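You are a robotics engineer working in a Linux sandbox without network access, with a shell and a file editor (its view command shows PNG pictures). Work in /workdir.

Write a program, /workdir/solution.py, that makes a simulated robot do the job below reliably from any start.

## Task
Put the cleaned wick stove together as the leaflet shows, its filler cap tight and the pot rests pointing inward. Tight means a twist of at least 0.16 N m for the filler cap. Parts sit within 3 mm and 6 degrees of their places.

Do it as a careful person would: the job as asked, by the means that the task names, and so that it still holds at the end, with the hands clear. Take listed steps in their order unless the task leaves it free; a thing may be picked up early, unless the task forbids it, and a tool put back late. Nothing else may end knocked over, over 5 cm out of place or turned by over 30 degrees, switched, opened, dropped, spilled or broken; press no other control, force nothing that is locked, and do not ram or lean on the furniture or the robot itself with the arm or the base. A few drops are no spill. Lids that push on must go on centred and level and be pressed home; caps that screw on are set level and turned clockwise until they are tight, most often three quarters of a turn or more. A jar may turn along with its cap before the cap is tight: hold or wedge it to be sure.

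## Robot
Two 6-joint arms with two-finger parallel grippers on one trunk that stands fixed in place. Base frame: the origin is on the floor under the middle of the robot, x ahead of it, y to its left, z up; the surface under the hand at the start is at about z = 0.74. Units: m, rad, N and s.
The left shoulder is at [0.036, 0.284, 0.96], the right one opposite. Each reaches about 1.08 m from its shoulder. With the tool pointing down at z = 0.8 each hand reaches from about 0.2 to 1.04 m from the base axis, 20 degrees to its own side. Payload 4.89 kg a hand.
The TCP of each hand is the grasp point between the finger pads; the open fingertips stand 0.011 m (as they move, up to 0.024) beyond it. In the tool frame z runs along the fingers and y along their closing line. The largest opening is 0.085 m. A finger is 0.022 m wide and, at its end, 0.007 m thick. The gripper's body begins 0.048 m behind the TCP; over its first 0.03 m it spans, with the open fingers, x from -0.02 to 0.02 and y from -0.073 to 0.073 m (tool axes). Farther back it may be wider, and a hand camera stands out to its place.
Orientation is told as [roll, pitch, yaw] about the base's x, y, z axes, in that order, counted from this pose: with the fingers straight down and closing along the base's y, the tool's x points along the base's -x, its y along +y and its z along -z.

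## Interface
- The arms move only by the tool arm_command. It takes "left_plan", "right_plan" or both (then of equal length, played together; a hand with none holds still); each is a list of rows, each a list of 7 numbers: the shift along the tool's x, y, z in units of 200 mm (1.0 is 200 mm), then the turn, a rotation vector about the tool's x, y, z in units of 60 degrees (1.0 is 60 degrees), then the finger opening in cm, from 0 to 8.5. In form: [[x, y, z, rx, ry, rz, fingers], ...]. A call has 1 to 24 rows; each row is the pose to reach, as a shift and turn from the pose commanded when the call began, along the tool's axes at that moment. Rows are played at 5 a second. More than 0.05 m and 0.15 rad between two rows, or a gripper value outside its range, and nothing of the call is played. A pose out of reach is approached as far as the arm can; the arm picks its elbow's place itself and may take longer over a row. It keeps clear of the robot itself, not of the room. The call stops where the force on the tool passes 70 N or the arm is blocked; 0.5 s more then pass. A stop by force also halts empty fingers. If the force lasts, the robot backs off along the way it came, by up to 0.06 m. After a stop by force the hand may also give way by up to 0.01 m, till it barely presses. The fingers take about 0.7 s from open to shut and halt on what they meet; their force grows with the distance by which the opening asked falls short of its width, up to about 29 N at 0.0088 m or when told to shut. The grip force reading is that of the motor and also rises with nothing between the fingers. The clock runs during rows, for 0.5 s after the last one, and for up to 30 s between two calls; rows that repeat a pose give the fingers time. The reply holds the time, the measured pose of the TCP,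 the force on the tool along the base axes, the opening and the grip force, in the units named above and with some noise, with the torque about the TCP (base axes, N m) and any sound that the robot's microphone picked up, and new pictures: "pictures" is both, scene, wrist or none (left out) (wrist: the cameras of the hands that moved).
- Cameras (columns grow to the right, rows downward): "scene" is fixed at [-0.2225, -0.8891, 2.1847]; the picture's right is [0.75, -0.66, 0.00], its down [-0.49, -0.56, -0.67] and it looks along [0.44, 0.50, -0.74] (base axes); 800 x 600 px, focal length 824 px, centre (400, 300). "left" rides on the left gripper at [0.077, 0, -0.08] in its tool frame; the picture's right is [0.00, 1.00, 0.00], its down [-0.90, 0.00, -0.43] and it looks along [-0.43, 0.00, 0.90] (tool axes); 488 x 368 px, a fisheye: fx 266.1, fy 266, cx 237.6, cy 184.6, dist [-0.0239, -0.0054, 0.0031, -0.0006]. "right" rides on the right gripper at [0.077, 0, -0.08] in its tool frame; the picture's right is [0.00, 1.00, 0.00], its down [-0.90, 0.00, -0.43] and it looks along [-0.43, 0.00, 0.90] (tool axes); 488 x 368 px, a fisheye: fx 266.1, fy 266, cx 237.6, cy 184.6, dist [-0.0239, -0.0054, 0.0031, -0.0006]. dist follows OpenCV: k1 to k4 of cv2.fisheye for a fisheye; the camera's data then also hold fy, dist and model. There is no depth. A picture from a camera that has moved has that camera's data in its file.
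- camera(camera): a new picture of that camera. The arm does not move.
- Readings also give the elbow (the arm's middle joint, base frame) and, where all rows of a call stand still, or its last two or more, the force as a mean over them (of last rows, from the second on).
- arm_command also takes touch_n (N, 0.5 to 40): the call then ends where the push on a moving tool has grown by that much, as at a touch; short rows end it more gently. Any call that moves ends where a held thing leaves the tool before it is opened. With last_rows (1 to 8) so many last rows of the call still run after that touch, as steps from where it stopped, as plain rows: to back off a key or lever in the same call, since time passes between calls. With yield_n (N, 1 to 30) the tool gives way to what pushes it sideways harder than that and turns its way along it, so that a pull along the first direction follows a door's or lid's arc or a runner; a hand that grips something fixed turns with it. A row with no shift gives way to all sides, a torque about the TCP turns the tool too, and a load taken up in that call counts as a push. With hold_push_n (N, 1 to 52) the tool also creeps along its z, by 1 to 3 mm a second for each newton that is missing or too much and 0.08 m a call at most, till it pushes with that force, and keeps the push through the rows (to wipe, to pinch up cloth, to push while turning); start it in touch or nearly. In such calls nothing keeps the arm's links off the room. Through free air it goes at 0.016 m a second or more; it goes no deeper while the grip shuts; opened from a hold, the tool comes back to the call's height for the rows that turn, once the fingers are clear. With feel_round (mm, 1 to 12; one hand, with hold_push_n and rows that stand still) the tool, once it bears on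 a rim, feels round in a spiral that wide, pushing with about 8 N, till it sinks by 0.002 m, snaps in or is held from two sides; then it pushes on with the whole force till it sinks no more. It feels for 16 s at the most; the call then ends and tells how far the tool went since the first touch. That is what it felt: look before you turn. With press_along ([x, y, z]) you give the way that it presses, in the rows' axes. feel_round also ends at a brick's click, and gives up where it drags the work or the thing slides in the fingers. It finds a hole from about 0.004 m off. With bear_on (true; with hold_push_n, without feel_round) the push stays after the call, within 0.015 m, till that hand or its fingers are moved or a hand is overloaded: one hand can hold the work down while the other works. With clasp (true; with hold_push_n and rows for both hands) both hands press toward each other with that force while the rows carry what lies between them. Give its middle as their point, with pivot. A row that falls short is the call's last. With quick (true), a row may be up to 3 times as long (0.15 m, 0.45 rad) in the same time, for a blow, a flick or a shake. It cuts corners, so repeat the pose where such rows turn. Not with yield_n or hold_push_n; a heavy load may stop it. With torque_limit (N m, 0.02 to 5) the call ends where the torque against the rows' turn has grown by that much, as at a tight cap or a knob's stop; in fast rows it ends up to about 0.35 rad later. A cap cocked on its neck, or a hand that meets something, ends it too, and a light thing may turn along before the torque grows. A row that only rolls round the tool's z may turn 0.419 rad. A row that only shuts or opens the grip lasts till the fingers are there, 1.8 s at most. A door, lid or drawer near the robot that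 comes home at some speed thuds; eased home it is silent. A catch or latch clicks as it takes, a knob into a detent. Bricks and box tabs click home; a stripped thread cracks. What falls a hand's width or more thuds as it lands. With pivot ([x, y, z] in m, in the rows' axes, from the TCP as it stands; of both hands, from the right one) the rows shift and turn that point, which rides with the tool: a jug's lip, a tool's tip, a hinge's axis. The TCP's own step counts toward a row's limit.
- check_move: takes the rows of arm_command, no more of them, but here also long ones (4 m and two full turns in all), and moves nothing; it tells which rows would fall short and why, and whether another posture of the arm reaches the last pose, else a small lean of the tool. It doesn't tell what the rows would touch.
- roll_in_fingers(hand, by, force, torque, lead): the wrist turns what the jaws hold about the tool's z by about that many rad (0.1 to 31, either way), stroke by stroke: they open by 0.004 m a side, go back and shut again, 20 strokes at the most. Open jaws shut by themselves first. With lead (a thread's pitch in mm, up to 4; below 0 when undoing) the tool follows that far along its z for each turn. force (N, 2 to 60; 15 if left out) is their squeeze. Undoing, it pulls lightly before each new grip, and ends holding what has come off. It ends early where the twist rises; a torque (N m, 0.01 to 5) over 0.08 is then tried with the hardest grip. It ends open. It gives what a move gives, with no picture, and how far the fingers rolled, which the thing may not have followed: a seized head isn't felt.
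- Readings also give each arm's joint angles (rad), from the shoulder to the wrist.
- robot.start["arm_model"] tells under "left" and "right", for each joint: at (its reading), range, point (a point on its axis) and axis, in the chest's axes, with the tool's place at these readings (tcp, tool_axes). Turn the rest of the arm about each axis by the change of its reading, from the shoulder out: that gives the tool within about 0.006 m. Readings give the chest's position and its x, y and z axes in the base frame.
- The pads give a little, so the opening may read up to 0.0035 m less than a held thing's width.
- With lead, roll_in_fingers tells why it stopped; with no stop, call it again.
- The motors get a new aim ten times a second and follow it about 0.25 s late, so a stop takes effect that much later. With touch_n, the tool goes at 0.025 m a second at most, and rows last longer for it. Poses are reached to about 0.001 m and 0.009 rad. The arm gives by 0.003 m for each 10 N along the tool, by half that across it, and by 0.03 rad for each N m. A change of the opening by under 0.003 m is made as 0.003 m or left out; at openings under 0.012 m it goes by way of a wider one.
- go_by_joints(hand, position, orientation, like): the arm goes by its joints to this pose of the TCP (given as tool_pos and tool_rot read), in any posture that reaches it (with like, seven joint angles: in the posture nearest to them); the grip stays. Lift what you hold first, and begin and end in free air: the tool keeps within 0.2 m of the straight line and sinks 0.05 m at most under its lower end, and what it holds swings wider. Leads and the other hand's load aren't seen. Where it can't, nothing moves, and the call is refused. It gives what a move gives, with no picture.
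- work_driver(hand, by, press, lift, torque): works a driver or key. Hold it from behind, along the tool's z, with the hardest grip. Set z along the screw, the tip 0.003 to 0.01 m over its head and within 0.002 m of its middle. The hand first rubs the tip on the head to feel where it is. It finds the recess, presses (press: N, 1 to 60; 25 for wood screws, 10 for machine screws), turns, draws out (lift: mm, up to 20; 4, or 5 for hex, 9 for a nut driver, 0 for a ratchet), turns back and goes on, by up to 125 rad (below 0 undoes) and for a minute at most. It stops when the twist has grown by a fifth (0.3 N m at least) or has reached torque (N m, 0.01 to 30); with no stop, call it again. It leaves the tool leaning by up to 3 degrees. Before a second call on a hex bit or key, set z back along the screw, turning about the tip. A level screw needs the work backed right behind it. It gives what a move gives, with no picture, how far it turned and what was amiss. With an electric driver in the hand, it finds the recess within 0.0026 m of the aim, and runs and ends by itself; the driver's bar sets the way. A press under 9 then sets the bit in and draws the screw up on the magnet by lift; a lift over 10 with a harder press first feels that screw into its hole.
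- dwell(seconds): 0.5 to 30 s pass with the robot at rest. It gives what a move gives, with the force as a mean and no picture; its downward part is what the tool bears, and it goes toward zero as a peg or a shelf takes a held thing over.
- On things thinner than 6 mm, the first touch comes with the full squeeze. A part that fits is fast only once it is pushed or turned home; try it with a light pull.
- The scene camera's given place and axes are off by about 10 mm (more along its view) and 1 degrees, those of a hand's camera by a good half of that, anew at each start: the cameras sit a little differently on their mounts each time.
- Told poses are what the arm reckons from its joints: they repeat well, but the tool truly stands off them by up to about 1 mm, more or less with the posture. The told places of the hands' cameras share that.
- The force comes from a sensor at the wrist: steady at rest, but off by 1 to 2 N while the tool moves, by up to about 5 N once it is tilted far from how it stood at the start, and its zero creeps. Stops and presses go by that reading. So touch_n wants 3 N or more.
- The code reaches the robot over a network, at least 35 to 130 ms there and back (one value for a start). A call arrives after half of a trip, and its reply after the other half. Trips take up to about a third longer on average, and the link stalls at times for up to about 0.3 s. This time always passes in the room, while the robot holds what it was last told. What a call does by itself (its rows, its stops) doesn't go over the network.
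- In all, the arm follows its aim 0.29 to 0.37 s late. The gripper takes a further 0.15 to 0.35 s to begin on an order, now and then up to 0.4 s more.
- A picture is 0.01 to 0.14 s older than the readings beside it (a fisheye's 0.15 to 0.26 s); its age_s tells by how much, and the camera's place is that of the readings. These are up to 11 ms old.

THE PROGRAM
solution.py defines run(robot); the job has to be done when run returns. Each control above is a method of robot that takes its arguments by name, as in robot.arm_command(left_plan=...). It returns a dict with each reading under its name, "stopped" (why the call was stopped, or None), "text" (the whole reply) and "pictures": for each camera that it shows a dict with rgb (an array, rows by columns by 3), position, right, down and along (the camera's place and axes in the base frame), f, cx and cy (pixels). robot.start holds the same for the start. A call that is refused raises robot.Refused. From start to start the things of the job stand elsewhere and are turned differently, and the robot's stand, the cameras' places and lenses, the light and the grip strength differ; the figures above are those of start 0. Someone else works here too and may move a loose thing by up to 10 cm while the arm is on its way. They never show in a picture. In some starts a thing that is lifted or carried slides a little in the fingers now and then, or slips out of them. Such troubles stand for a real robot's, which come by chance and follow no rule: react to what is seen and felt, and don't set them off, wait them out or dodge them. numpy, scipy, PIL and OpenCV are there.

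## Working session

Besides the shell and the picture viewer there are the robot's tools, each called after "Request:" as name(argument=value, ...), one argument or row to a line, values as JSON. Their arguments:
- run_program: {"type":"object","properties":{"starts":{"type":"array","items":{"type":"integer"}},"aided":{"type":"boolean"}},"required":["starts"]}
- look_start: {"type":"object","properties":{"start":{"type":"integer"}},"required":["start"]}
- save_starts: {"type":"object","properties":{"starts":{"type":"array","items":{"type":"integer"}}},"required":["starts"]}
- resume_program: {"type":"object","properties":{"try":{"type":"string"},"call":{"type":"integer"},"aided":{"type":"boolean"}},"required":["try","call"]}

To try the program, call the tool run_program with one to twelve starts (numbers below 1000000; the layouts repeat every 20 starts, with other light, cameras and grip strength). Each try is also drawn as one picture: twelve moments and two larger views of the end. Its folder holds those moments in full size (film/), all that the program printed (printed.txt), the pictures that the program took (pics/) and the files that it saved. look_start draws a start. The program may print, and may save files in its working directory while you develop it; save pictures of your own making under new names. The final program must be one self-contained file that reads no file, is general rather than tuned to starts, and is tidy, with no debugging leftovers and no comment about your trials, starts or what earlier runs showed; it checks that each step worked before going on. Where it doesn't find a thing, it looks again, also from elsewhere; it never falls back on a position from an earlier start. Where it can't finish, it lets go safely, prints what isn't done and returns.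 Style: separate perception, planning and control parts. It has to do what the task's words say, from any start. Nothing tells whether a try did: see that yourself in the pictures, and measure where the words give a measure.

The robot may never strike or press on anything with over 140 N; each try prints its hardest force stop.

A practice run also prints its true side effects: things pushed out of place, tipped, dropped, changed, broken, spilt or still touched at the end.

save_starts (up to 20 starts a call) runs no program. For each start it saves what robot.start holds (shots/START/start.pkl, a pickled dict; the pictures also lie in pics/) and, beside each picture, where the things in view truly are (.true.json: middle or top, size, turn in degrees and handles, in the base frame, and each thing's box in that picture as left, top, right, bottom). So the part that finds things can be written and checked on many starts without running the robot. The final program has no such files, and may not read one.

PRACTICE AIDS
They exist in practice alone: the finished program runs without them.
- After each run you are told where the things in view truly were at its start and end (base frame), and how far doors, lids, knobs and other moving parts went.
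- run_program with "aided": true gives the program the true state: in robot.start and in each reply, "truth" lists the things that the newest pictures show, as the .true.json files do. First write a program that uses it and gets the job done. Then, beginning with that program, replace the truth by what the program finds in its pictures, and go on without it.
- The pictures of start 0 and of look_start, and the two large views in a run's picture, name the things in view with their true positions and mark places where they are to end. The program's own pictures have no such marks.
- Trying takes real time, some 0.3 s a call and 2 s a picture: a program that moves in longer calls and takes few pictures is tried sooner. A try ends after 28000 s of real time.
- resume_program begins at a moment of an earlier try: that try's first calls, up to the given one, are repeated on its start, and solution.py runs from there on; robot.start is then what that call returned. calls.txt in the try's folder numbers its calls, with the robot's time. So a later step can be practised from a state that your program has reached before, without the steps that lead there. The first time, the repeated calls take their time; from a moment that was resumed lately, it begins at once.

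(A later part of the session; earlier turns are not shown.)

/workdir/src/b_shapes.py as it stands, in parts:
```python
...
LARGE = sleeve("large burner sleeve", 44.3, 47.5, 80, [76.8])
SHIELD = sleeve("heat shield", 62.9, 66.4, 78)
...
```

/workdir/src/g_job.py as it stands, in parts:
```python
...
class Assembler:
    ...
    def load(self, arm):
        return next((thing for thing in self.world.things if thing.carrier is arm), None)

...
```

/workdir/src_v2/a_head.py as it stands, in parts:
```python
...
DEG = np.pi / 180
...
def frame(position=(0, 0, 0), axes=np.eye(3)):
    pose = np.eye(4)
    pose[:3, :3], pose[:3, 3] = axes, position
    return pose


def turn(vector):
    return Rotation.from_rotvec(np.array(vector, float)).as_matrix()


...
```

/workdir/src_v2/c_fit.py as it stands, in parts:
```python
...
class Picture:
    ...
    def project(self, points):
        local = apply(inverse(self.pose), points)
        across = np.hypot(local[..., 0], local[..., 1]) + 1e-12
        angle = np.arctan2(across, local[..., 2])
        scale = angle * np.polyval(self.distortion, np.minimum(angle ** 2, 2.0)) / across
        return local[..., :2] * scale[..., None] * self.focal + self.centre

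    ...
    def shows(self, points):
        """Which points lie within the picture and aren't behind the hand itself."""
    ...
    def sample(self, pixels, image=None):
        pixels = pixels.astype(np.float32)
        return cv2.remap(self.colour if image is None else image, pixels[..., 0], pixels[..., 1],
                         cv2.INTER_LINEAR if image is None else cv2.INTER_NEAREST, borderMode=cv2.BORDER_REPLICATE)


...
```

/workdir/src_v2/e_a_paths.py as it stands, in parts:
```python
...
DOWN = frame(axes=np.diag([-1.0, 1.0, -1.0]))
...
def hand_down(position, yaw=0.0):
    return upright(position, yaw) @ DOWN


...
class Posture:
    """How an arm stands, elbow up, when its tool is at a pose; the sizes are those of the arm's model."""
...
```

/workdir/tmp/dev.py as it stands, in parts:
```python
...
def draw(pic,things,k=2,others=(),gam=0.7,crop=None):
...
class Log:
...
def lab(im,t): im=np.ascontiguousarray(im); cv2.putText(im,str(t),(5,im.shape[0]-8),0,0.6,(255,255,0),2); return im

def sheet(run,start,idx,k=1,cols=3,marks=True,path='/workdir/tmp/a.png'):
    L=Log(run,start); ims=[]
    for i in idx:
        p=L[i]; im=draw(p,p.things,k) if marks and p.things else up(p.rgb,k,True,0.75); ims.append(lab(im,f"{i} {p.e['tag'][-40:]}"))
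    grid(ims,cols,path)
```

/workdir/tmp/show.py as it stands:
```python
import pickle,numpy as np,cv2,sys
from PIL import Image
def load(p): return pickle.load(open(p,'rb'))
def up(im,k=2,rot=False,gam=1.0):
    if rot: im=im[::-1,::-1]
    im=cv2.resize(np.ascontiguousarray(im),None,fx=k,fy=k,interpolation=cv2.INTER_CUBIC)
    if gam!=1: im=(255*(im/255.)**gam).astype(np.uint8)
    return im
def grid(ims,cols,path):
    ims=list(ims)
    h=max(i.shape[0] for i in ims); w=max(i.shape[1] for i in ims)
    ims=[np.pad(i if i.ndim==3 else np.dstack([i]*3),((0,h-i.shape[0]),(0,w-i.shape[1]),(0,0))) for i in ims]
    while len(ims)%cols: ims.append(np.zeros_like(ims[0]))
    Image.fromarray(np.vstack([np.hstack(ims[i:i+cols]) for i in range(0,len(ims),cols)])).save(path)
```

```bash
cd /workdir; cat > tmp/d.sh <<'E'
#!/bin/bash
# drop digest: d.sh run start [from-pattern] [width]
f=$(ls /workdir/runs/$(printf %03d $1)_start$2/notes.txt)
sed -n "/${3:-DROP}/,\$p" $f | grep -E "DROP|TRUTH|finds|plan|SETBACK|RESULT|stop" | grep -v "injected" | sed 's/stopped in row.*as much as.*/touch/; s/  */ /g; s/^ *[0-9.]* r[0-9/]* //' | cut -c1-${4:-200}
E
chmod +x tmp/d.sh; for s in 40 41 42 43 44 45 46 47; do echo == $s; grep -E "DROP|TRUTH" runs/021_start$s/notes.txt | grep -A1 DROP | grep -v '^--' | sed 's/.* p[0-9]* //; s/TRUTH [a-z ]*//' | paste - - | sed 's/\[[^]]*\]//g; s/yaw [-0-9.]*//g' | cut -c1-110; done
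```

```text
== 40
DROP filler cap h 0.12 tilt 0.00	 tilt 0 
DROP small burner sleeve h 0.11 tilt 25.00	 tilt 0 
DROP large burner sleeve h 0.13 tilt 0.00	 tilt 0 
DROP flame spreader h 0.04 tilt 0.00	 tilt 0 
DROP heat shield h 0.08 tilt 0.00	 tilt 0 
DROP top plate h 0.09 tilt 0.00	 tilt 0 
DROP pot rest h 0.07 tilt 0.00	 tilt 0 ;  tilt 0 ;  tilt 0 
DROP pot rest h 0.08 tilt 40.00	 tilt 0 ;  tilt 0 ;  tilt 0 
== 41
DROP filler cap h 0.07 tilt 40.00	 tilt 0 
DROP small burner sleeve h 0.12 tilt 40.00	 tilt 90 
DROP large burner sleeve h 0.10 tilt 25.00	 tilt 0 
DROP flame spreader h 0.09 tilt 0.00	 tilt 0 
DROP heat shield h 0.15 tilt 40.00	 tilt 0 
DROP top plate h 0.08 tilt 12.00	 tilt 0 
DROP pot rest h 0.08 tilt 25.00	 tilt 0 ;  tilt 0 ;  tilt 90 
DROP pot rest h 0.05 tilt 25.00	 tilt 0 ;  tilt 0 ;  tilt 90 
== 42
DROP filler cap h 0.10 tilt 25.00	 tilt 0 
DROP small burner sleeve h 0.13 tilt 40.00	 tilt 0 
DROP large burner sleeve h 0.10 tilt 40.00	 tilt 6 
DROP flame spreader h 0.08 tilt 0.00	 tilt 0 
DROP heat shield h 0.15 tilt 40.00	 tilt 6 
DROP top plate h 0.07 tilt 12.00	 tilt 0 
== 43
DROP filler cap h 0.09 tilt 40.00	 tilt 0 
DROP small burner sleeve h 0.12 tilt 40.00	 tilt 0 
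DROP large burner sleeve h 0.16 tilt 0.00	 tilt 0 
DROP flame spreader h 0.11 tilt 0.00	 tilt 0 
DROP heat shield h 0.11 tilt 0.00	 tilt 0 
DROP top plate h 0.07 tilt 7.50	 tilt 0 
DROP pot rest h 0.10 tilt 40.00	 tilt 0 ;  tilt 0 ;  tilt 0 
DROP pot rest h 0.08 tilt 25.00	 tilt 0 ;  tilt 0 ;  tilt 0 
== 44
DROP filler cap h 0.07 tilt 25.00	 tilt 0 
DROP small burner sleeve h 0.16 tilt 0.00	 tilt 0 
DROP large burner sleeve h 0.14 tilt 40.00	 tilt 0 
DROP flame spreader h 0.11 tilt 25.00	 tilt 0 
DROP heat shield h 0.09 tilt 40.00	 tilt 12 
DROP top plate h 0.06 tilt 0.00	 tilt 0 
DROP pot rest h 0.06 tilt 40.00	 tilt 0 ;  tilt 0 ;  tilt 90 
DROP pot rest h 0.10 tilt 25.00	 tilt 0 ;  tilt 0 ;  tilt 90 
== 45
DROP filler cap h 0.08 tilt 40.00	 tilt 0 
DROP small burner sleeve h 0.14 tilt 25.00	 tilt 0 
DROP large burner sleeve h 0.08 tilt 25.00	 tilt 79 
DROP flame spreader h 0.08 tilt 0.00	 tilt 0 
DROP heat shield h 0.10 tilt 25.00	 tilt 90 
DROP top plate h 0.12 tilt 0.00	 tilt 0 
DROP pot rest h 0.08 tilt 40.00	 tilt 0 ;  tilt 0 ;  tilt 0 
DROP pot rest h 0.11 tilt 25.00	 tilt 0 ;  tilt 0 ;  tilt 0 
== 46
DROP filler cap h 0.10 tilt 40.00	 tilt 0 
DROP small burner sleeve h 0.14 tilt 40.00	 tilt 0 
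DROP large burner sleeve h 0.13 tilt 40.00	 tilt 90 
DROP flame spreader h 0.07 tilt 0.00	 tilt 0 
DROP heat shield h 0.15 tilt 25.00	 tilt 0 
DROP top plate h 0.08 tilt 7.50	 tilt 0 
DROP pot rest h 0.10 tilt 25.00	 tilt 0 ;  tilt 0 ;  tilt 0 
DROP pot rest h 0.10 tilt 0.00	 tilt 90 ;  tilt 0 ;  tilt 0 
== 47
DROP filler cap h 0.11 tilt 0.00	 tilt 0 
DROP small burner sleeve h 0.14 tilt 40.00	 tilt 0 
DROP large burner sleeve h 0.11 tilt 0.00	 tilt 0 
DROP flame spreader h 0.08 tilt 0.00	 tilt 0 
DROP heat shield h 0.14 tilt 0.00	 tilt 0 
DROP top plate h 0.08 tilt 12.00	 tilt 0 
DROP pot rest h 0.10 tilt 25.00	 tilt 0 ;  tilt 0 ;  tilt 0 
DROP pot rest h 0.08 tilt 25.00	 tilt 0 ;  tilt 0 ;  tilt 0 
```

```bash
cd /workdir; echo == 41; tmp/d.sh 21 41 "DROP small" 170 | sed '/DROP large/,/DROP top/d'; echo == 42; tmp/d.sh 21 42 "DROP top" 170
```

```text
== 41
c191 p36 DROP small burner sleeve h 0.12 tilt 40.00
c192 p36 stop left [580.7 -22.7 929.4 -16.6 37.3 -42.8] w 75.20 F [ 0.6 1.3 -1.2] Tz 0.08 ['heard: thud']
c203 p39 TRUTH small burner sleeve [0.622, -0.019, 0.772] tilt 90 yaw -53.0
c203 p39 finds small burner sleeve [609.1 -26.9 735.1 -0. -0. -0. ] 0.24 [ 654. 4.5 770. 106.2 35.6 -105.7] 0.57
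c203 p39 plan small burner sleeve right [605.6 -32.1 779.6 9.7 -28.9 36.2] 2.88 [478.6 183.7 801.1 -61.8 35.7 107.1]
c215 p42 stop right [ 479.1 151.2 1044.7 -58.8 27.2 103.4] w 56.00 F [ 0.2 -0.7 -1.5] Tz 0.07 ['right hand out of reach, approached as far as the arm can: row 4 (row 4: t
c215 p42 SETBACK the right hand didn't get where it should: out of reach
c220 p42 stop right [475.6 178.9 800.8 -76.3 20.8 132. ] w 56.00 F [-1.7 -0.7 -1. ] Tz 0.29 touch
c222 p42 stop right [463.2 186.7 810. -76.3 20.8 132. ] w 72.40 F [-2. -1. -1.4] Tz 0.29 ['right hand out of reach, approached as far as the arm can: row 3 (row 3: the ar
c229 p45 TRUTH small burner sleeve 
c229 p45 plan small burner sleeve left [483.7 173.5 808.2 0.2 0.2 -15.1] 0.00 False
c247 p50 stop left [678.6 175.5 917.5 0.2 0.1 1.7] w 56.80 F [0.3 0.7 1.4] Tz 0.03 touch
c251 p52 RESULT small burner sleeve True
c251 p52 plan large burner sleeve left [703.6 2.4 825.8 0.1 0.5 15. ] 0.30 False
c425 p99 TRUTH top plate [0.664, 0.519, 0.752] tilt 0 yaw -86.0
c425 p99 finds top plate [653.6 518.4 744.2 0. -0. 4.1] 0.74
c425 p99 plan top plate left [698.3 452.4 769.5 0. -0. 34.1] 0.16 False
c440 p104 stop left [697.9 452.5 943.2 -0. -0.3 33.9] w 0.00 F [ 0.2 0.2 -0.4] Tz 0.00 stopped in row 5 (left hand): the held thing left the tool; the commanded pose is n
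c440 p104 SETBACK the part slipped out of the fingers
c448 p107 TRUTH top plate [0.675, 0.507, 0.752] tilt 0 yaw -86.0
c448 p107 finds top plate [663.9 506.7 744.8 0. -0. 3.8] 0.76
c448 p107 plan top plate left [708.2 440.4 770. 0. -0. 33.8] 0.24 False
c472 p114 stop left [721.2 105.7 960.9 4.7 0.8 31.5] w 38.40 F [-0.3 0.7 -2.5] Tz 0.00 touch
c476 p116 RESULT top plate True
c476 p116 plan pot rest left [749.1 378.7 772. 0.6 -0.2 -4.4] 0.98 False
c488 p119 DROP pot rest h 0.08 tilt 25.00
c499 p122 TRUTH pot rest [0.574, 0.389, 0.757] tilt 0 yaw -4.0; [0.656, 0.384, 0.757] tilt 0 yaw -4.0; [0.76, 0.398, 0.751] tilt 90 yaw 2.0
c499 p122 finds pot rest [837.1 333.3 741.9 0. -0. -88.3] 0.27 [749.1 386.3 747.4 -6.2 132.5 121.3] 0.36 [772.6 386.9 748.7 -93. -2.8 1.1] 0.55 [ 536.5 551.8 768.9 -137.1
c499 p122 plan pot rest left [585.6 389.4 771.1 0.9 -0.4 -4.6] 1.07 False
c511 p125 DROP pot rest h 0.05 tilt 25.00
c522 p128 TRUTH pot rest [0.563, 0.389, 0.757] tilt 0 yaw -5.0; [0.656, 0.384, 0.757] tilt 0 yaw -4.0; [0.76, 0.398, 0.751] tilt 90 yaw 2.0
c522 p128 finds pot rest [574.4 388.9 743. -0. -0. -6. ] 0.64
c522 p128 plan pot rest left [667.6 383.2 771.1 0.7 0.1 -4.2] 1.05 False
c542 p133 stop left [717.8 111.9 961.7 0.7 0.2 -57.9] w 14.00 F [-0.8 0.2 0.1] Tz 0.02 touch
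c546 p135 RESULT pot rest True
c546 p135 plan pot rest left [574.7 389. 772.1 0. 0. -6.4] 1.35 False
c563 p140 stop left [714.8 239.9 964.5 -1.1 2.9 61.5] w 14.00 F [-0.1 0.5 0.6] Tz 0.03 touch
c567 p142 RESULT pot rest True
c567 p142 SETBACK there's no way to take the pot rest
c573 p145 TRUTH pot rest [0.709, 0.23, 0.948] tilt 0 yaw 61.0; [0.712, 0.122, 0.948] tilt 0 yaw -58.0; [0.76, 0.398, 0.751] tilt 90 yaw 2.0
c573 p145 finds pot rest [527.5 404.7 742. -0. 0. -96.9] 0.31 [748.9 385.6 749. -8.2 122.3 127.9] 0.32 [771.7 386.1 751.1 -88.2 -3.7 -1.2] 0.55 [ 531.4 455. 767.1 -124.9 
c573 p145 plan pot rest left [758.6 413.1 766.5 -20.7 -26.2 -87.1] 9.03 [468.3 160.6 768.2 45.4 45.4 -81.4]
c581 p147 SETBACK the fingers didn't get the pot rest
c589 p150 TRUTH pot rest [0.709, 0.23, 0.948] tilt 0 yaw 61.0; [0.712, 0.122, 0.948] tilt 0 yaw -58.0; [0.756, 0.395, 0.751] tilt 90 yaw -5.0
c589 p150 plan pot rest left [755.2 414.4 763.2 -48.3 44.8 79.7] 8.49 [459.7 179.4 771.9 0. -28.8 0. ]
c599 p152 stop left [756.3 416.7 772.7 -47. 45.6 77.3] w 63.20 F [ 1.9 -0.3 -3.1] Tz -0.29 stopped in row 4 (left hand): the held thing left the tool; the commanded pose 
c599 p152 SETBACK the part slipped out of the fingers
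c613 p155 TRUTH pot rest [0.709, 0.23, 0.948] tilt 0 yaw 61.0; [0.712, 0.122, 0.948] tilt 0 yaw -58.0; [0.758, 0.434, 0.751] tilt 90 yaw -70.0
c613 p155 finds tray [665.4 464.3 740.3 0. 0. 2.3] 0.72
c613 p155 plan pot rest left [472.5 167.9 759.7 -0.4 -0.1 89.6] 0.43 False
c615 p156 SETBACK something has been moved
c624 p159 TRUTH pot rest [0.709, 0.23, 0.948] tilt 0 yaw 61.0; [0.712, 0.122, 0.948] tilt 0 yaw -58.0; [0.758, 0.434, 0.751] tilt 90 yaw -70.0
c624 p159 finds pot rest [730.4 431.5 739.2 0. 0. 112.9] 0.28 [751.7 420. 748.8 57.1 81.4 91.3] 0.51 [749. 414.9 750.5 -85.8 35.8 -43.3] 0.40 [ 253.9 412. 768. -117.6 -12
c624 p159 SETBACK there's no way to take the pot rest
c624 p159 RESULT pot rest False
== 42
c418 p108 DROP top plate h 0.07 tilt 12.00
c429 p111 TRUTH top plate [0.684, 0.415, 0.752] tilt 0 yaw -83.0
c429 p111 finds top plate [673.7 412.3 744.8 0. -0. 6.6] 0.73
c429 p111 plan top plate left [721.2 348.4 770. 0. -0. 36.6] 0.32 False
c453 p118 stop left [686.8 14.2 957.8 0. 0. 24.5] w 38.20 F [ 0.3 0.2 -1.5] Tz 0.01 touch
c457 p120 RESULT top plate True
c457 p120 plan pot rest left [756.6 280.7 772.5 0.6 -0.2 -0.6] 1.00 False
c468 p123 stop left [756.8 280.5 854.4 0.9 -0.2 -0.2] w 0.00 F [-0.2 0.4 0.6] Tz -0.01 stopped in row 4 (left hand): the held thing left the tool; the commanded pose is n
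c468 p123 SETBACK the part slipped out of the fingers
c476 p126 TRUTH pot rest [0.581, 0.282, 0.757] tilt 0 yaw 0.0; [0.663, 0.282, 0.757] tilt 0 yaw 0.0; [0.761, 0.268, 0.751] tilt 90 yaw -25.0
c476 p126 finds pot rest [818.3 241.3 740.7 0. -0. -90.8] 0.27 [777.3 273.1 750.3 87.8 -21.4 -19.6] 0.55 [797.2 356. 748. -63.4 69.2 -71.5] 0.40 [833.5 506.2 767.6 119.6 
c476 p126 plan pot rest left [593.1 280.7 771.8 0.6 -0.5 -0.2] 1.08 False
c487 p129 stop left [593.5 281.1 849.7 0.5 -0.3 -0.6] w 0.00 F [-0.1 0.4 0.3] Tz 0.01 stopped in row 4 (left hand): the held thing left the tool; the commanded pose is no
c487 p129 SETBACK the part slipped out of the fingers
c495 p132 TRUTH pot rest [0.604, 0.287, 0.757] tilt 0 yaw 3.0; [0.666, 0.282, 0.757] tilt 0 yaw -1.0; [0.761, 0.268, 0.751] tilt 90 yaw -25.0
c495 p132 finds pot rest [615.4 285.7 743.3 0. 0. 2.2] 0.66
c495 p132 plan pot rest left [615.4 285.7 772.3 0. 0. 2.2] 0.79 False
c515 p137 stop left [685.5 17.9 964.5 1.9 2.6 -64.6] w 14.00 F [0.5 0.3 0.5] Tz 0.01 touch
c519 p139 RESULT pot rest True
c519 p139 plan pot rest left [677.7 280.6 772.3 -0.2 0.2 -1. ] 1.07 False
c536 p144 stop left [695.9 147. 962.7 -0.1 0.4 55.1] w 14.00 F [0.9 0.5 0.7] Tz 0.01 touch
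c540 p146 RESULT pot rest True
c540 p146 plan pot rest left [835.8 498.4 763.9 1.5 -30.1 -4. ] 19.60 [443.3 74.8 754.5 42.9 42.9 -82.4]
c545 p148 SETBACK the pot rest isn't where it was
c550 p149 stop left [ 720.2 561.8 1051. 0.1 0.1 -0.5] w 85.30 F [ 0.6 0.5 -0.4] Tz 0.00 stopped in row 5 (left hand): the arm was blocked (forearm on something outside); 
c550 p149 SETBACK the left hand didn't get where it should: stopped in row 5 (left hand): the arm was blocked (forearm on something outside); the commanded pose is now th
c553 p150 stop left [ 715.6 551.8 1048.5 0.2 0.1 -29.2] w 85.30 F [0.5 0.7 0.1] Tz 0.01 stopped in row 4 (left hand): the arm was blocked (forearm on something outside); 
c553 p150 SETBACK the left hand didn't get where it should: stopped in row 4 (left hand): the arm was blocked (forearm on something outside); the commanded pose is now th
c556 p151 stop left [ 710.5 562.4 1049.9 0. 0. 28.6] w 85.30 F [0.9 0.4 0. ] Tz -0.01 stopped in row 4 (left hand): the arm was blocked (forearm on something outside); th
c556 p151 SETBACK the left hand didn't get where it should: stopped in row 4 (left hand): the arm was blocked (forearm on something outside); the commanded pose is now th
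c559 p152 stop left [ 712. 551.2 1048.2 0.1 0.2 -0.8] w 85.30 F [ 0.5 0.7 -0.1] Tz -0.01 stopped in row 4 (left hand): the arm was blocked; the commanded pose is now the 
c559 p152 SETBACK the left hand didn't get where it should: stopped in row 4 (left hand): the arm was blocked; the commanded pose is now the measured one
c559 p152 RESULT pot rest False
```

```bash
cd /workdir; grep -h "blocked" runs/021_start46/notes.txt runs/0[12]*/notes.txt | grep stop | sed 's/  */ /g' | cut -c1-140 | sort -u; ls runs/021_start42/film | head -20; cat runs/021_start42/calls.txt | sed -n 540,556p | cut -c1-200
```

```text
1058.5 r1592/82 c522 p134 SETBACK the left hand didn't get where it should: stopped in row 16 (left hand): the arm was blocked (forearm on s
1058.5 r1592/82 c522 p134 stop left [ 533.3 364.2 1002.9 -45.8 46.9 82.6] w 76.30 F [-2.6 2.3 1.6] Tz 0.30 stopped in row 16 (left hand): th
1061.6 r1594/82 c524 p134 stop left [ 530.6 352.4 1003.3 -45.4 47.6 82.4] w 76.30 F [-1.5 2.7 0.4] Tz 0.35 stopped in row 3 (left hand): the
1130.6 r1684/103 c550 p149 SETBACK the left hand didn't get where it should: stopped in row 5 (left hand): the arm was blocked (forearm on s
1130.6 r1684/103 c550 p149 stop left [ 720.2 561.8 1051. 0.1 0.1 -0.5] w 85.30 F [ 0.6 0.5 -0.4] Tz 0.00 stopped in row 5 (left hand): the a
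1135.0 r1690/103 c553 p150 SETBACK the left hand didn't get where it should: stopped in row 4 (left hand): the arm was blocked (forearm on s
1135.0 r1690/103 c553 p150 stop left [ 715.6 551.8 1048.5 0.2 0.1 -29.2] w 85.30 F [0.5 0.7 0.1] Tz 0.01 stopped in row 4 (left hand): the a
1139.4 r1696/103 c556 p151 SETBACK the left hand didn't get where it should: stopped in row 4 (left hand): the arm was blocked (forearm on s
1139.4 r1696/103 c556 p151 stop left [ 710.5 562.4 1049.9 0. 0. 28.6] w 85.30 F [0.9 0.4 0. ] Tz -0.01 stopped in row 4 (left hand): the arm
1143.8 r1701/103 c559 p152 SETBACK the left hand didn't get where it should: stopped in row 4 (left hand): the arm was blocked; the commande
1143.8 r1701/103 c559 p152 stop left [ 712. 551.2 1048.2 0.1 0.2 -0.8] w 85.30 F [ 0.5 0.7 -0.1] Tz -0.01 stopped in row 4 (left hand): the 
00_0s.png
01_39s.png
02_86s.png
03_130s.png
04_186s.png
05_264s.png
06_414s.png
07_571s.png
08_748s.png
09_878s.png
10_1031s.png
11_1147s.png
540 1107.0 s camera
541 1112.5 s arm_command
542 1112.6 s camera
543 1118.1 s arm_command
544 1122.0 s arm_command
545 1122.1 s camera
546 1123.4 s arm_command
547 1125.9 s arm_command
548 1128.9 s arm_command
549 1129.0 s camera
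550 1130.6 s arm_command
551 1132.9 s arm_command
552 1133.0 s camera
553 1135.0 s arm_command
554 1138.0 s arm_command
555 1138.1 s camera
556 1139.4 s arm_command
```

View /workdir/runs/021_start42/film.png

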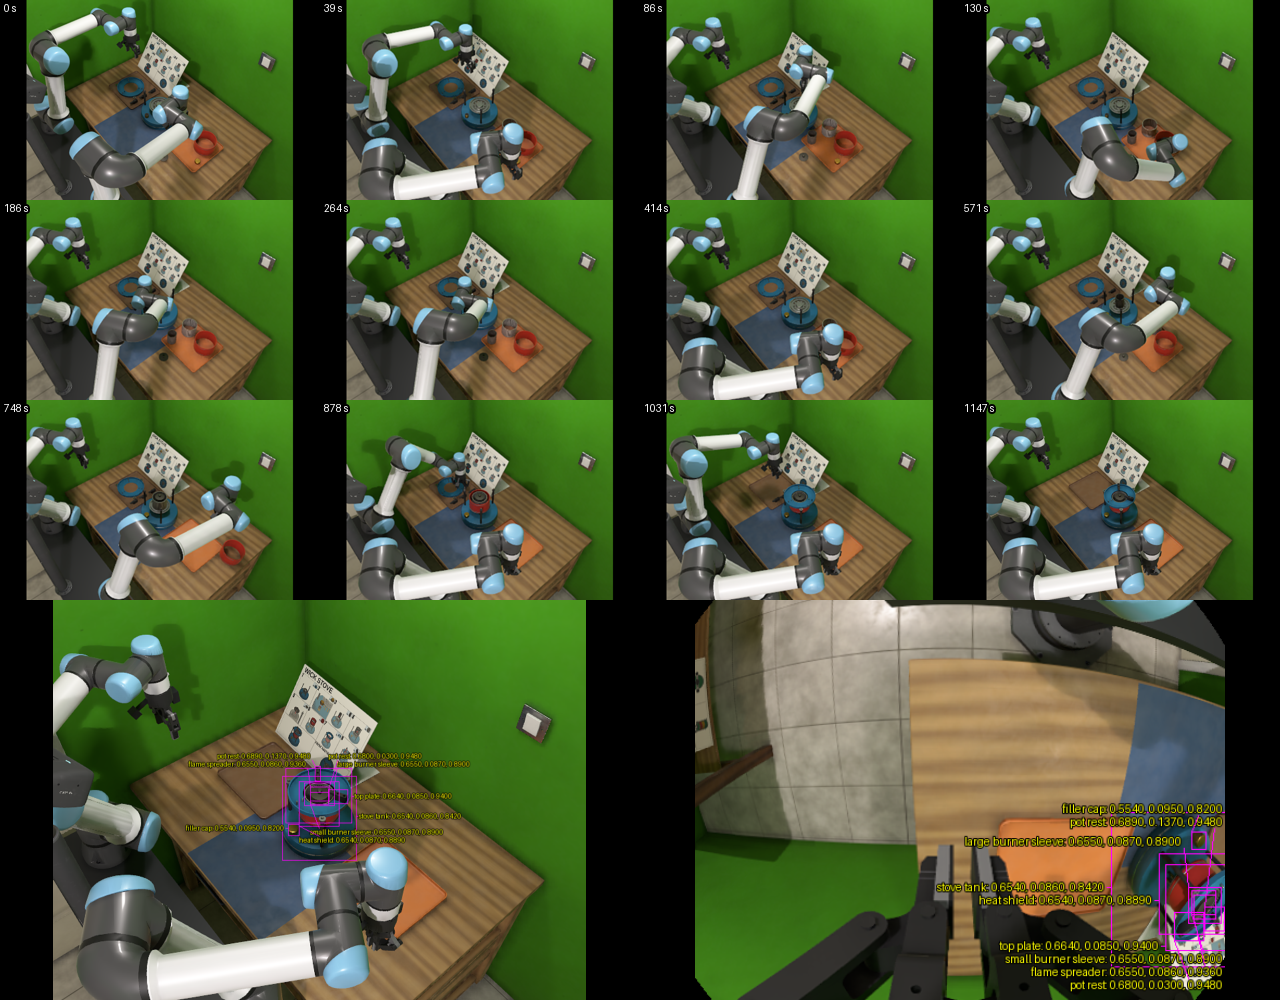

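```bash
cd /workdir; cat > tmp/t1.py <<'E'
from dev import *
ims=[]
for run,s in ((21,42),(21,40),(21,41),(20,35)):
    L=Log(run,s); idx=[i for i in range(len(L)) if 'survey' in L.L[i]['tag']][:8]
    X,Y=np.meshgrid(np.arange(1.25,0.1,-0.003),np.arange(1.0,-0.85,-0.003),indexing='ij')
    pts=np.dstack([X,Y,np.full(X.shape,0.74)]); best=np.full(X.shape,9.); out=np.zeros(X.shape+(3,))
    for i in idx:
        p=L[i]; px=p.project(pts); ok=p.shows(pts.reshape(-1,3)).reshape(X.shape); d=np.where(ok,np.linalg.norm(pts-p.eye,axis=2),9)
        im=p.sample(px); m=d<best; out[m]=im[m]; best=np.minimum(best,d)
    im=(np.clip(out,0,1)**1.4*255).astype(np.uint8)
    for y in np.arange(-0.8,1.01,0.1): c=int((1.0-y)/0.003); im[::4,c]=255; cv2.putText(im,f'{y:.1f}',(c-10,12),0,0.35,(255,255,0))
    for x in np.arange(0.2,1.21,0.1): r=int((1.25-x)/0.003); im[r,::4]=255; cv2.putText(im,f'{x:.1f}',(0,r),0,0.35,(255,255,0))
    ims.append(lab(im,s))
grid(ims,2,'/workdir/tmp/a.png')
for pos,rv in (((.7202,.5618,1.051),(0,0,0)),((.5333,.3642,1.0029),(-45.8,46.9,82.6))):
    t=frame(pos,turn(np.array(rv)*DEG))@DOWN; print(Posture('left',t).joints)
print(Posture('left',hand_down([0.36,0.45,1.12])).joints)
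import pickle; S=pickle.load(open('/workdir/shots/0/start.pkl','rb')); print(S['arm_model']['left'])
E
cd tmp; python3 t1.py
```

```text
[[0.72 0.56 1.29]
 [0.63 0.52 1.29]
 [0.57 0.64 1.29]]
[[0.53 0.57 1.13]
 [0.47 0.53 1.19]
 [0.4  0.64 1.19]]
[[0.36 0.45 1.36]
 [0.28 0.4  1.36]
 [0.2  0.51 1.36]]
{'at': [0.17069, 0.00349, 0.0, 1.65457, 1.65841, 1.5708, 0.17069], 'range': [[-2.96706, 2.96706], [-1.65806, 1.95477], [0.0, 0.0], [0.03491, 2.86234], [-1.15192, 4.76475], [-2.96706, 2.96706], [-3.05433, 3.05433]], 'point': [[0.06, 0.42, 0.0], [0.0366, 0.284, 0.0], [0.0366, 0.284, 0.0], [0.0603, 0.4128, 0.425], [0.4451, 0.3465, 0.3908], [0.4235, 0.2213, 0.3908], [0.5221, 0.2043, 0.2909]], 'axis': [[0.0, 0.0, -1.0], [0.1699, 0.9855, 0.0], [0.0, 0.0, 0.0], [0.1699, 0.9855, 0.0], [-0.1699, -0.9855, 0.0], [0.9855, -0.1699, 0.0004], [-0.0004, 0.0001, 1.0]], 'slides': [False, False, False, False, False, False, False], 'tcp': [0.5222, 0.2043, 0.1488], 'tool_axes': [[-1.0, 0.0, -0.0004], [0.0, 1.0, -0.0001], [0.0004, -0.0001, -1.0]]}
```

View /workdir/tmp/a.png

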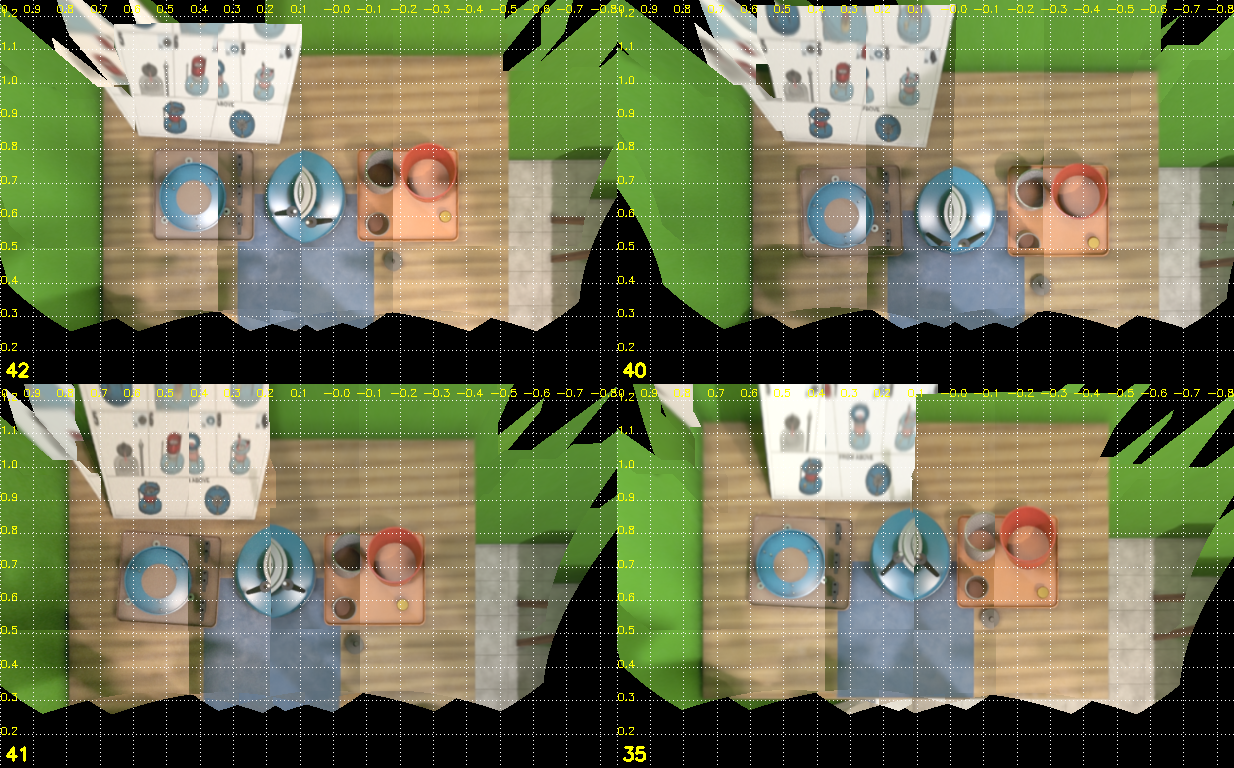

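```bash
cd /workdir; grep -o "out of reach, approached.*" runs/021_start41/notes.txt | cut -c1-420 | head -2; echo == 45; tmp/d.sh 21 45 "DROP large" 190 | sed '/DROP top/,$d'; echo == 46; tmp/d.sh 21 46 "DROP large" 170 | sed '/DROP flame/,/DROP pot/d' ; echo == 44;  tmp/d.sh 21 44 "RESULT top" 170 | tail -12
```

```text
out of reach, approached as far as the arm can: row 4 (row 4: the arm would meet the other arm; short by 0.008 m and 0.07 rad)']
out of reach, approached as far as the arm can: row 3 (row 3: the arm would meet the other arm; short by 0.004 m and 0.0 rad)']
== 45
c220 p49 DROP large burner sleeve h 0.08 tilt 25.00
c221 p49 stop right [ 683.8 -214.8 905.6 22.3 -12.7 -44.7] w 22.10 F [ 0.7 0.2 -2. ] Tz 0.03 ['heard: thud']
c231 p52 TRUTH large burner sleeve [0.778, -0.236, 0.798] tilt 79 yaw -136.0
c231 p52 finds large burner sleeve [ 779.2 -238.6 740.7 -0. 0. 0. ] 0.24 [ 618.8 -273.2 790.5 120.5 0.6 -133.1] 0.53
c231 p52 plan large burner sleeve right [ 537.3 -319.3 808.9 0.2 -45. 0.5] 2.18 [443.3 3.3 823.7 20.5 35.6 -57.5]
c233 p53 SETBACK something has been moved
c241 p56 TRUTH large burner sleeve [0.778, -0.236, 0.798] tilt 79 yaw -136.0
c241 p56 finds large burner sleeve [ 776.9 -241.8 747.1 0. -0. 0. ] 0.27 [ 758.1 -213.8 789.3 26.7 85.4 -27.5] 0.37
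c250 p60 TRUTH large burner sleeve [0.778, -0.236, 0.798] tilt 79 yaw -136.0
c250 p60 finds large burner sleeve [620.8 338.5 737.3 -0. -0. -0. ] 0.15 [601.2 194.8 791.8 -69.2 69.4 69.1] 0.25
c259 p64 TRUTH large burner sleeve [0.778, -0.236, 0.798] tilt 79 yaw -136.0
c259 p64 finds large burner sleeve [ 779.7 -241.5 743.9 0. 0. 0. ] 0.24 [ 809.3 -261.8 804.2 -115.8 42.5 94.2] 0.53
c259 p64 SETBACK there's no way to take the large burner sleeve
c265 p67 TRUTH large burner sleeve [0.778, -0.236, 0.798] tilt 79 yaw -136.0
c265 p67 finds large burner sleeve [ 733.5 -335.5 742. -0. -0. -0. ] 0.15 [ 752.7 -216.4 788.1 26.2 81.4 -29. ] 0.42
c265 p67 finds pot rest [ 748.4 -242.5 740.2 -0. -0. -122. ] 0.28
c274 p71 TRUTH large burner sleeve [0.778, -0.236, 0.798] tilt 79 yaw -136.0
c274 p71 finds large burner sleeve [620.9 337.7 738.2 -0. -0. -0. ] 0.14 [682.7 195. 794.2 -69. 68.5 69.9] 0.20
c274 p71 finds pot rest [757.1 229.6 744. -0. -0. -0.7] 0.47
c283 p75 TRUTH large burner sleeve [0.778, -0.236, 0.798] tilt 79 yaw -136.0
c283 p75 finds large burner sleeve [ 783.8 -241.9 741.3 0. -0. 0. ] 0.24 [ 748.1 -211.9 790.5 27.2 75.5 -33. ] 0.56
c283 p75 SETBACK there's no way to take the large burner sleeve
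c289 p78 TRUTH large burner sleeve [0.778, -0.236, 0.798] tilt 79 yaw -136.0
c289 p78 finds large burner sleeve [ 699.6 -341.4 743.7 -0. -0. 0. ] 0.18 [ 753.2 -215.4 789.4 27.5 82. -29.7] 0.32
c298 p82 TRUTH large burner sleeve [0.778, -0.236, 0.798] tilt 79 yaw -136.0
c298 p82 finds large burner sleeve [620.4 336.8 738.3 -0. -0. -0. ] 0.16 [602.3 192.8 788. -70.9 68.1 71. ] 0.19
c307 p86 TRUTH large burner sleeve [0.778, -0.236, 0.798] tilt 79 yaw -136.0
c307 p86 finds large burner sleeve [673.8 69.3 742.3 0. 0. 0. ] 0.24 [ 808.9 -261.8 804.5 -115.8 42.4 94.2] 0.46
c307 p86 SETBACK there's no way to take the large burner sleeve
c307 p86 RESULT large burner sleeve False
c307 p86 plan flame spreader left [ 483.8 -179.5 775.4 1.3 -0.3 -30. ] 0.08 False
c320 p89 DROP flame spreader h 0.08 tilt 0.00
c332 p92 TRUTH flame spreader [0.483, -0.179, 0.753] tilt 0 yaw 76.0
c332 p92 finds large burner sleeve [ 692.7 -322.2 742.1 -0. -0. -0. ] 0.22
c332 p92 finds flame spreader [ 484. -179.4 739.1 0. -0. -0. ] 0.56 [ 667.7 -300.7 768.6 -161.2 50.4 38.1] 0.52
c332 p92 finds pot rest [ 758.3 -230.8 741.3 -0. -0. -126.6] 0.27
c332 p92 plan flame spreader left [ 484. -179.4 775.1 0. -0. -15. ] 0.09 False
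c353 p97 stop left [672.6 34.3 960.2 -0.8 0.5 1.7] w 16.10 F [-0.4 -0.4 0.4] Tz 0.02 touch
c357 p99 RESULT flame spreader True
c357 p99 plan heat shield right [ 695.7 -389.6 823.1 -0.6 -0.3 -15. ] 0.10 False
c370 p102 DROP heat shield h 0.10 tilt 25.00
c381 p105 TRUTH heat shield [0.588, -0.276, 0.809] tilt 90 yaw -43.0
c381 p105 finds heat shield [ 700.6 -212.3 744.4 0. -0. 0. ] 0.16 [ 563.7 -300.7 804.5 -37.6 86.3 36.3] 0.48
c381 p105 finds large burner sleeve [ 743.6 -292.7 741. -0. -0. 0. ] 0.25
c381 p105 finds pot rest [ 532.1 -339.7 742.4 0. 0. 97.7] 0.39
c381 p105 plan heat shield right [ 667.1 -283.7 810.1 -24.6 56.5 42.6] 3.51 [437.9 -30.2 822.9 0. -32. 0. ]
c385 p106 stop right [ 694. -252.8 850.6 -24.9 56.7 42.2] w 22.30 F [0. 0.2 3.7] Tz -0.05 touch
c385 p106 SETBACK something is in the way to the heat shield
c387 p106 stop right [ 719.3 -224.6 873.1 -24.8 56.2 42.4] w 22.30 F [0.5 0.2 2. ] Tz -0.10 ['right hand out of reach, approached as far as the arm can: row 7 (row 7: joint 3 at its end (1 i
c394 p109 TRUTH heat shield [0.588, -0.276, 0.809] tilt 90 yaw -43.0
c394 p109 finds large burner sleeve [ 754.5 -285.5 738.5 -0. -0. -0. ] 0.24
c394 p109 finds pot rest [ 539. -148.4 742.1 0. 0. 92.9] 0.32
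c394 p109 plan heat shield right [ 667.4 -285.2 811.1 -67.9 -29.9 -117.6] 4.98 [455. 98.6 822.9 0. 32.4 0. ]
c399 p110 stop right [ 694.1 -253.9 846.3 -68.3 -30.1 -117.9] w 22.10 F [0.2 0.8 3.7] Tz -0.03 touch
c399 p110 SETBACK something is in the way to the heat shield
c408 p113 TRUTH heat shield [0.588, -0.276, 0.809] tilt 90 yaw -43.0
c408 p113 finds large burner sleeve [ 750.4 -283.6 736.2 -0. -0. -0. ] 0.25
c408 p113 finds pot rest [ 712.3 -287.1 741.4 0. -0. -118.5] 0.30
c408 p113 finds pot rest [ 712.3 -287.1 741.4 0. -0. -118.5] 0.30
c408 p113 plan heat shield right [ 665.9 -285.2 811.7 -24.5 56.5 42.5] 8.50 [437.9 -29.5 822.9 0. -32. 0. ]
c412 p114 stop right [ 694.5 -253.5 845.9 -24.3 56.5 42.4] w 22.30 F [-0.1 0.5 3.2] Tz -0.07 touch
c412 p114 SETBACK something is in the way to the heat shield
c414 p114 stop right [ 720.7 -225.3 868.4 -24.3 56.4 42.5] w 22.30 F [0. 0.5 1.9] Tz -0.04 ['right hand out of reach, approached as far as the arm can: row 7 (row 7: joint 3 at its end (1 is
c420 p117 TRUTH heat shield [0.588, -0.276, 0.809] tilt 90 yaw -43.0
c420 p117 finds large burner sleeve [ 732.9 -304.4 737.9 -0. 0. -0. ] 0.23
c420 p117 finds pot rest [ 722.7 -255.2 739.6 -0. -0. 40.2] 0.33
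c420 p117 finds pot rest [ 722.7 -255.2 739.6 -0. -0. 40.2] 0.33
c420 p117 plan heat shield right [ 665.5 -287.8 815.5 -68.5 -29.4 -118.6] 9.48 [454.4 98.7 823.2 0. 30.1 0. ]
c425 p118 stop right [ 691.9 -257.8 859.3 -68.4 -29.6 -118.6] w 22.30 F [0. 0.4 3. ] Tz -0.10 touch
c425 p118 SETBACK something is in the way to the heat shield
c425 p118 RESULT heat shield False
c427 p118 stop right [ 718.2 -228.5 882.2 -68.6 -29.1 -118.7] w 22.30 F [0.4 0.2 1.8] Tz -0.09 ['right hand out of reach, approached as far as the arm can: row 7 (row 7: joint 3 at its end (
c427 p118 plan top plate left [707.6 308.2 769.9 0.7 -0.2 37.9] 0.17 False
== 46
c220 p49 DROP large burner sleeve h 0.13 tilt 40.00
c221 p49 stop right [ 697. -169. 955.6 15.5 37.9 42.9] w 21.90 F [ 0.2 -1.4 -1.1] Tz -0.15 ['heard: thud']
c231 p52 TRUTH large burner sleeve [0.548, -0.244, 0.791] tilt 90 yaw 135.0
c231 p52 finds large burner sleeve [ 546.6 -246.7 742.7 0. -0. -0. ] 0.32 [ 575.9 -214.1 790.1 100.2 42. -100.8] 0.64
c231 p52 plan large burner sleeve right [ 548.6 -306.3 798.5 69. 28.9 -119.4] 3.21 [394.6 137.8 825.8 0. -29.7 0. ]
c246 p55 stop right [394.4 137.6 827.5 -0.3 -29.8 0.6] w 4.40 F [0.5 2.6 1.4] Tz -0.19 touch
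c254 p58 TRUTH large burner sleeve [0.403, 0.092, 0.78] tilt 0 yaw -79.0
c254 p58 plan large burner sleeve left [414.8 137.6 822.1 -0. -0.1 -14.6] 0.01 False
c273 p63 stop left [590.4 136.4 935.6 0.1 0.5 3.4] w 4.10 F [ 0.7 -0.1 0.5] Tz 0.00 touch
c277 p65 RESULT large burner sleeve True
c277 p65 plan flame spreader left [ 378.5 -196.6 775.5 0.3 0.3 -45. ] 0.02 False
c450 p114 TRUTH pot rest [0.531, 0.282, 0.757] tilt 0 yaw 0.0; [0.613, 0.282, 0.757] tilt 0 yaw 0.0; [0.714, 0.278, 0.757] tilt 0 yaw -8.0
c450 p114 finds pot rest [726.3 277.3 744.3 -0. 0. -8.3] 0.61 [729. 312. 752.2 86.8 2.7 -9.1] 0.25 [724.8 245.4 752.1 -83.3 8.6 -5.5] 0.29 [703.3 281.5 767.4 19.8 172. -0
c450 p114 plan pot rest left [543.7 281.7 772.4 0.6 -0.1 0. ] 1.01 False
c462 p117 DROP pot rest h 0.10 tilt 0.00
c463 p117 stop left [545.6 282.4 875.9 0.7 -0. -0.1] w 30.40 F [ 0.9 0.2 -1.1] Tz -0.01 ['heard: thud']
c473 p120 TRUTH pot rest [0.532, 0.304, 0.751] tilt 90 yaw -1.0; [0.613, 0.282, 0.757] tilt 0 yaw 0.0; [0.714, 0.278, 0.757] tilt 0 yaw -8.0
c473 p120 finds pot rest [488.8 268.3 745.4 0. 0. -86.3] 0.30 [ 544.2 291.5 749. -4. -122.5 -129.3] 0.45 [544.3 291.5 748.7 -86.7 1. 1.6] 0.63 [540.7 316.8 770.2 167.3 -2
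c473 p120 plan pot rest left [625.7 282.2 772.1 0.4 -0.5 0.1] 0.99 False
c493 p125 stop left [633.2 29.6 963.9 -0.5 -0.4 -56.1] w 13.90 F [ 0.4 -0.2 0.1] Tz 0.00 touch
c497 p127 RESULT pot rest True
c497 p127 plan pot rest left [726.4 277.6 781.1 -0.1 -0.2 -8.1] 2.68 False
c517 p132 stop left [626.7 159.6 976.3 -3.5 5.9 63.3] w 13.90 F [0.5 0.6 0.2] Tz 0.03 touch
c521 p134 RESULT pot rest True
c521 p134 plan pot rest left [531.4 322.7 761.9 -46.2 47.7 82.8] 7.43 [386.4 95.9 772.9 0. -26.7 0. ]
c522 p134 stop left [ 533.3 364.2 1002.9 -45.8 46.9 82.6] w 76.30 F [-2.6 2.3 1.6] Tz 0.30 stopped in row 16 (left hand): the arm was blocked (forearm on something outsid
c522 p134 SETBACK the left hand didn't get where it should: stopped in row 16 (left hand): the arm was blocked (forearm on something outside); the commanded pose is now t
c524 p134 stop left [ 530.6 352.4 1003.3 -45.4 47.6 82.4] w 76.30 F [-1.5 2.7 0.4] Tz 0.35 stopped in row 3 (left hand): the arm was blocked (forearm on something outside
c531 p137 TRUTH pot rest [0.532, 0.304, 0.751] tilt 90 yaw -1.0; [0.625, 0.04, 0.948] tilt 0 yaw -56.0; [0.619, 0.146, 0.948] tilt 0 yaw 63.0
c531 p137 plan pot rest left [533.5 318.3 764.8 -24.6 -22.4 -87.1] 6.91 [ 386.3 80.9 769. 58.8 34. -108.3]
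c546 p140 stop left [ 386.1 80.4 768.1 59. 33.7 -108.4] w 60.40 F [ 3. -1. 0.7] Tz 0.26 touch
c556 p143 TRUTH pot rest [0.393, 0.094, 0.753] tilt 0 yaw -31.0; [0.625, 0.04, 0.948] tilt 0 yaw -56.0; [0.619, 0.146, 0.948] tilt 0 yaw 63.0
c556 p143 plan pot rest left [403.1 88.8 769.7 -2.1 1.3 -30.6] 0.73 False
c568 p146 stop left [ 419.5 88. 1010.2 -2.3 0.8 -50.9] w 0.00 F [ 0.3 0.9 -0.4] Tz 0.00 stopped in row 10 (left hand): the held thing left the tool; the commanded pose is
c568 p146 SETBACK the part slipped out of the fingers
c577 p149 TRUTH pot rest [0.41, 0.095, 0.753] tilt 0 yaw -54.0; [0.625, 0.04, 0.948] tilt 0 yaw -56.0; [0.619, 0.146, 0.948] tilt 0 yaw 63.0
c577 p149 finds pot rest [416.9 86.8 740.1 0. 0. -54. ] 0.63
c577 p149 plan pot rest right [416.9 86.8 769.1 0. -0. 126. ] 4.15 False
c599 p154 stop right [518.5 87.1 964. 0. -0.4 3.4] w 13.90 F [-0.2 -1.2 -0.4] Tz -0.01 touch
c603 p156 RESULT pot rest True
== 44
c522 p146 stop left [518.7 29.2 962.7 -0.8 -0.5 3.1] w 14.00 F [ 0.4 -0.1 0.4] Tz 0.02 touch
c526 p148 RESULT pot rest True
c526 p148 plan pot rest left [619.2 219.1 780.2 -0.2 -0.1 20. ] 3.32 False
c546 p153 stop left [631.6 -27.3 971.9 0.9 0.1 -56.9] w 14.00 F [ 1.4 -0.3 0.3] Tz 0.01 touch
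c550 p155 RESULT pot rest True
c550 p155 plan pot rest left [701.2 265.3 764.3 -19.6 -25. -64. ] 10.58 [ 386.1 23.5 768.8 61.8 35.7 -107.1]
c565 p158 stop left [ 386.3 23.5 766.2 61.9 35.6 -107.2] w 60.40 F [ 1.7 -3. 0.6] Tz 0.38 touch
c575 p161 TRUTH pot rest [0.529, 0.029, 0.948] tilt 0 yaw -177.0; [0.625, -0.018, 0.948] tilt 0 yaw -57.0; [0.393, 0.037, 0.753] tilt 0 yaw -31.0
c575 p161 finds heat shield [533. 57.1 740.4 -0. -0. -0. ] 0.19
c575 p161 plan pot rest left [404.2 30.9 767.6 -0.8 0. -30.1] 0.21 False
c595 p166 stop left [624.8 100. 962.5 -0.3 -0.1 63.2] w 14.00 F [ 1.3 -0.1 0.8] Tz 0.01 touch
c599 p168 RESULT pot rest True
```

```bash
cd /workdir/tmp; python3 -c "
from dev import *
L=Log(21,45); ims=[]
for i in (50,51,52,103,104,106):
    p=L[i]; th=L[52 if i<60 else 105].things; ims.append(lab(draw(p,[t for t in th if t.shape in (LARGE,SHIELD)],1.4,th),i))
grid(ims,3,'/workdir/tmp/a.png')"
```

```text
(no output)
```

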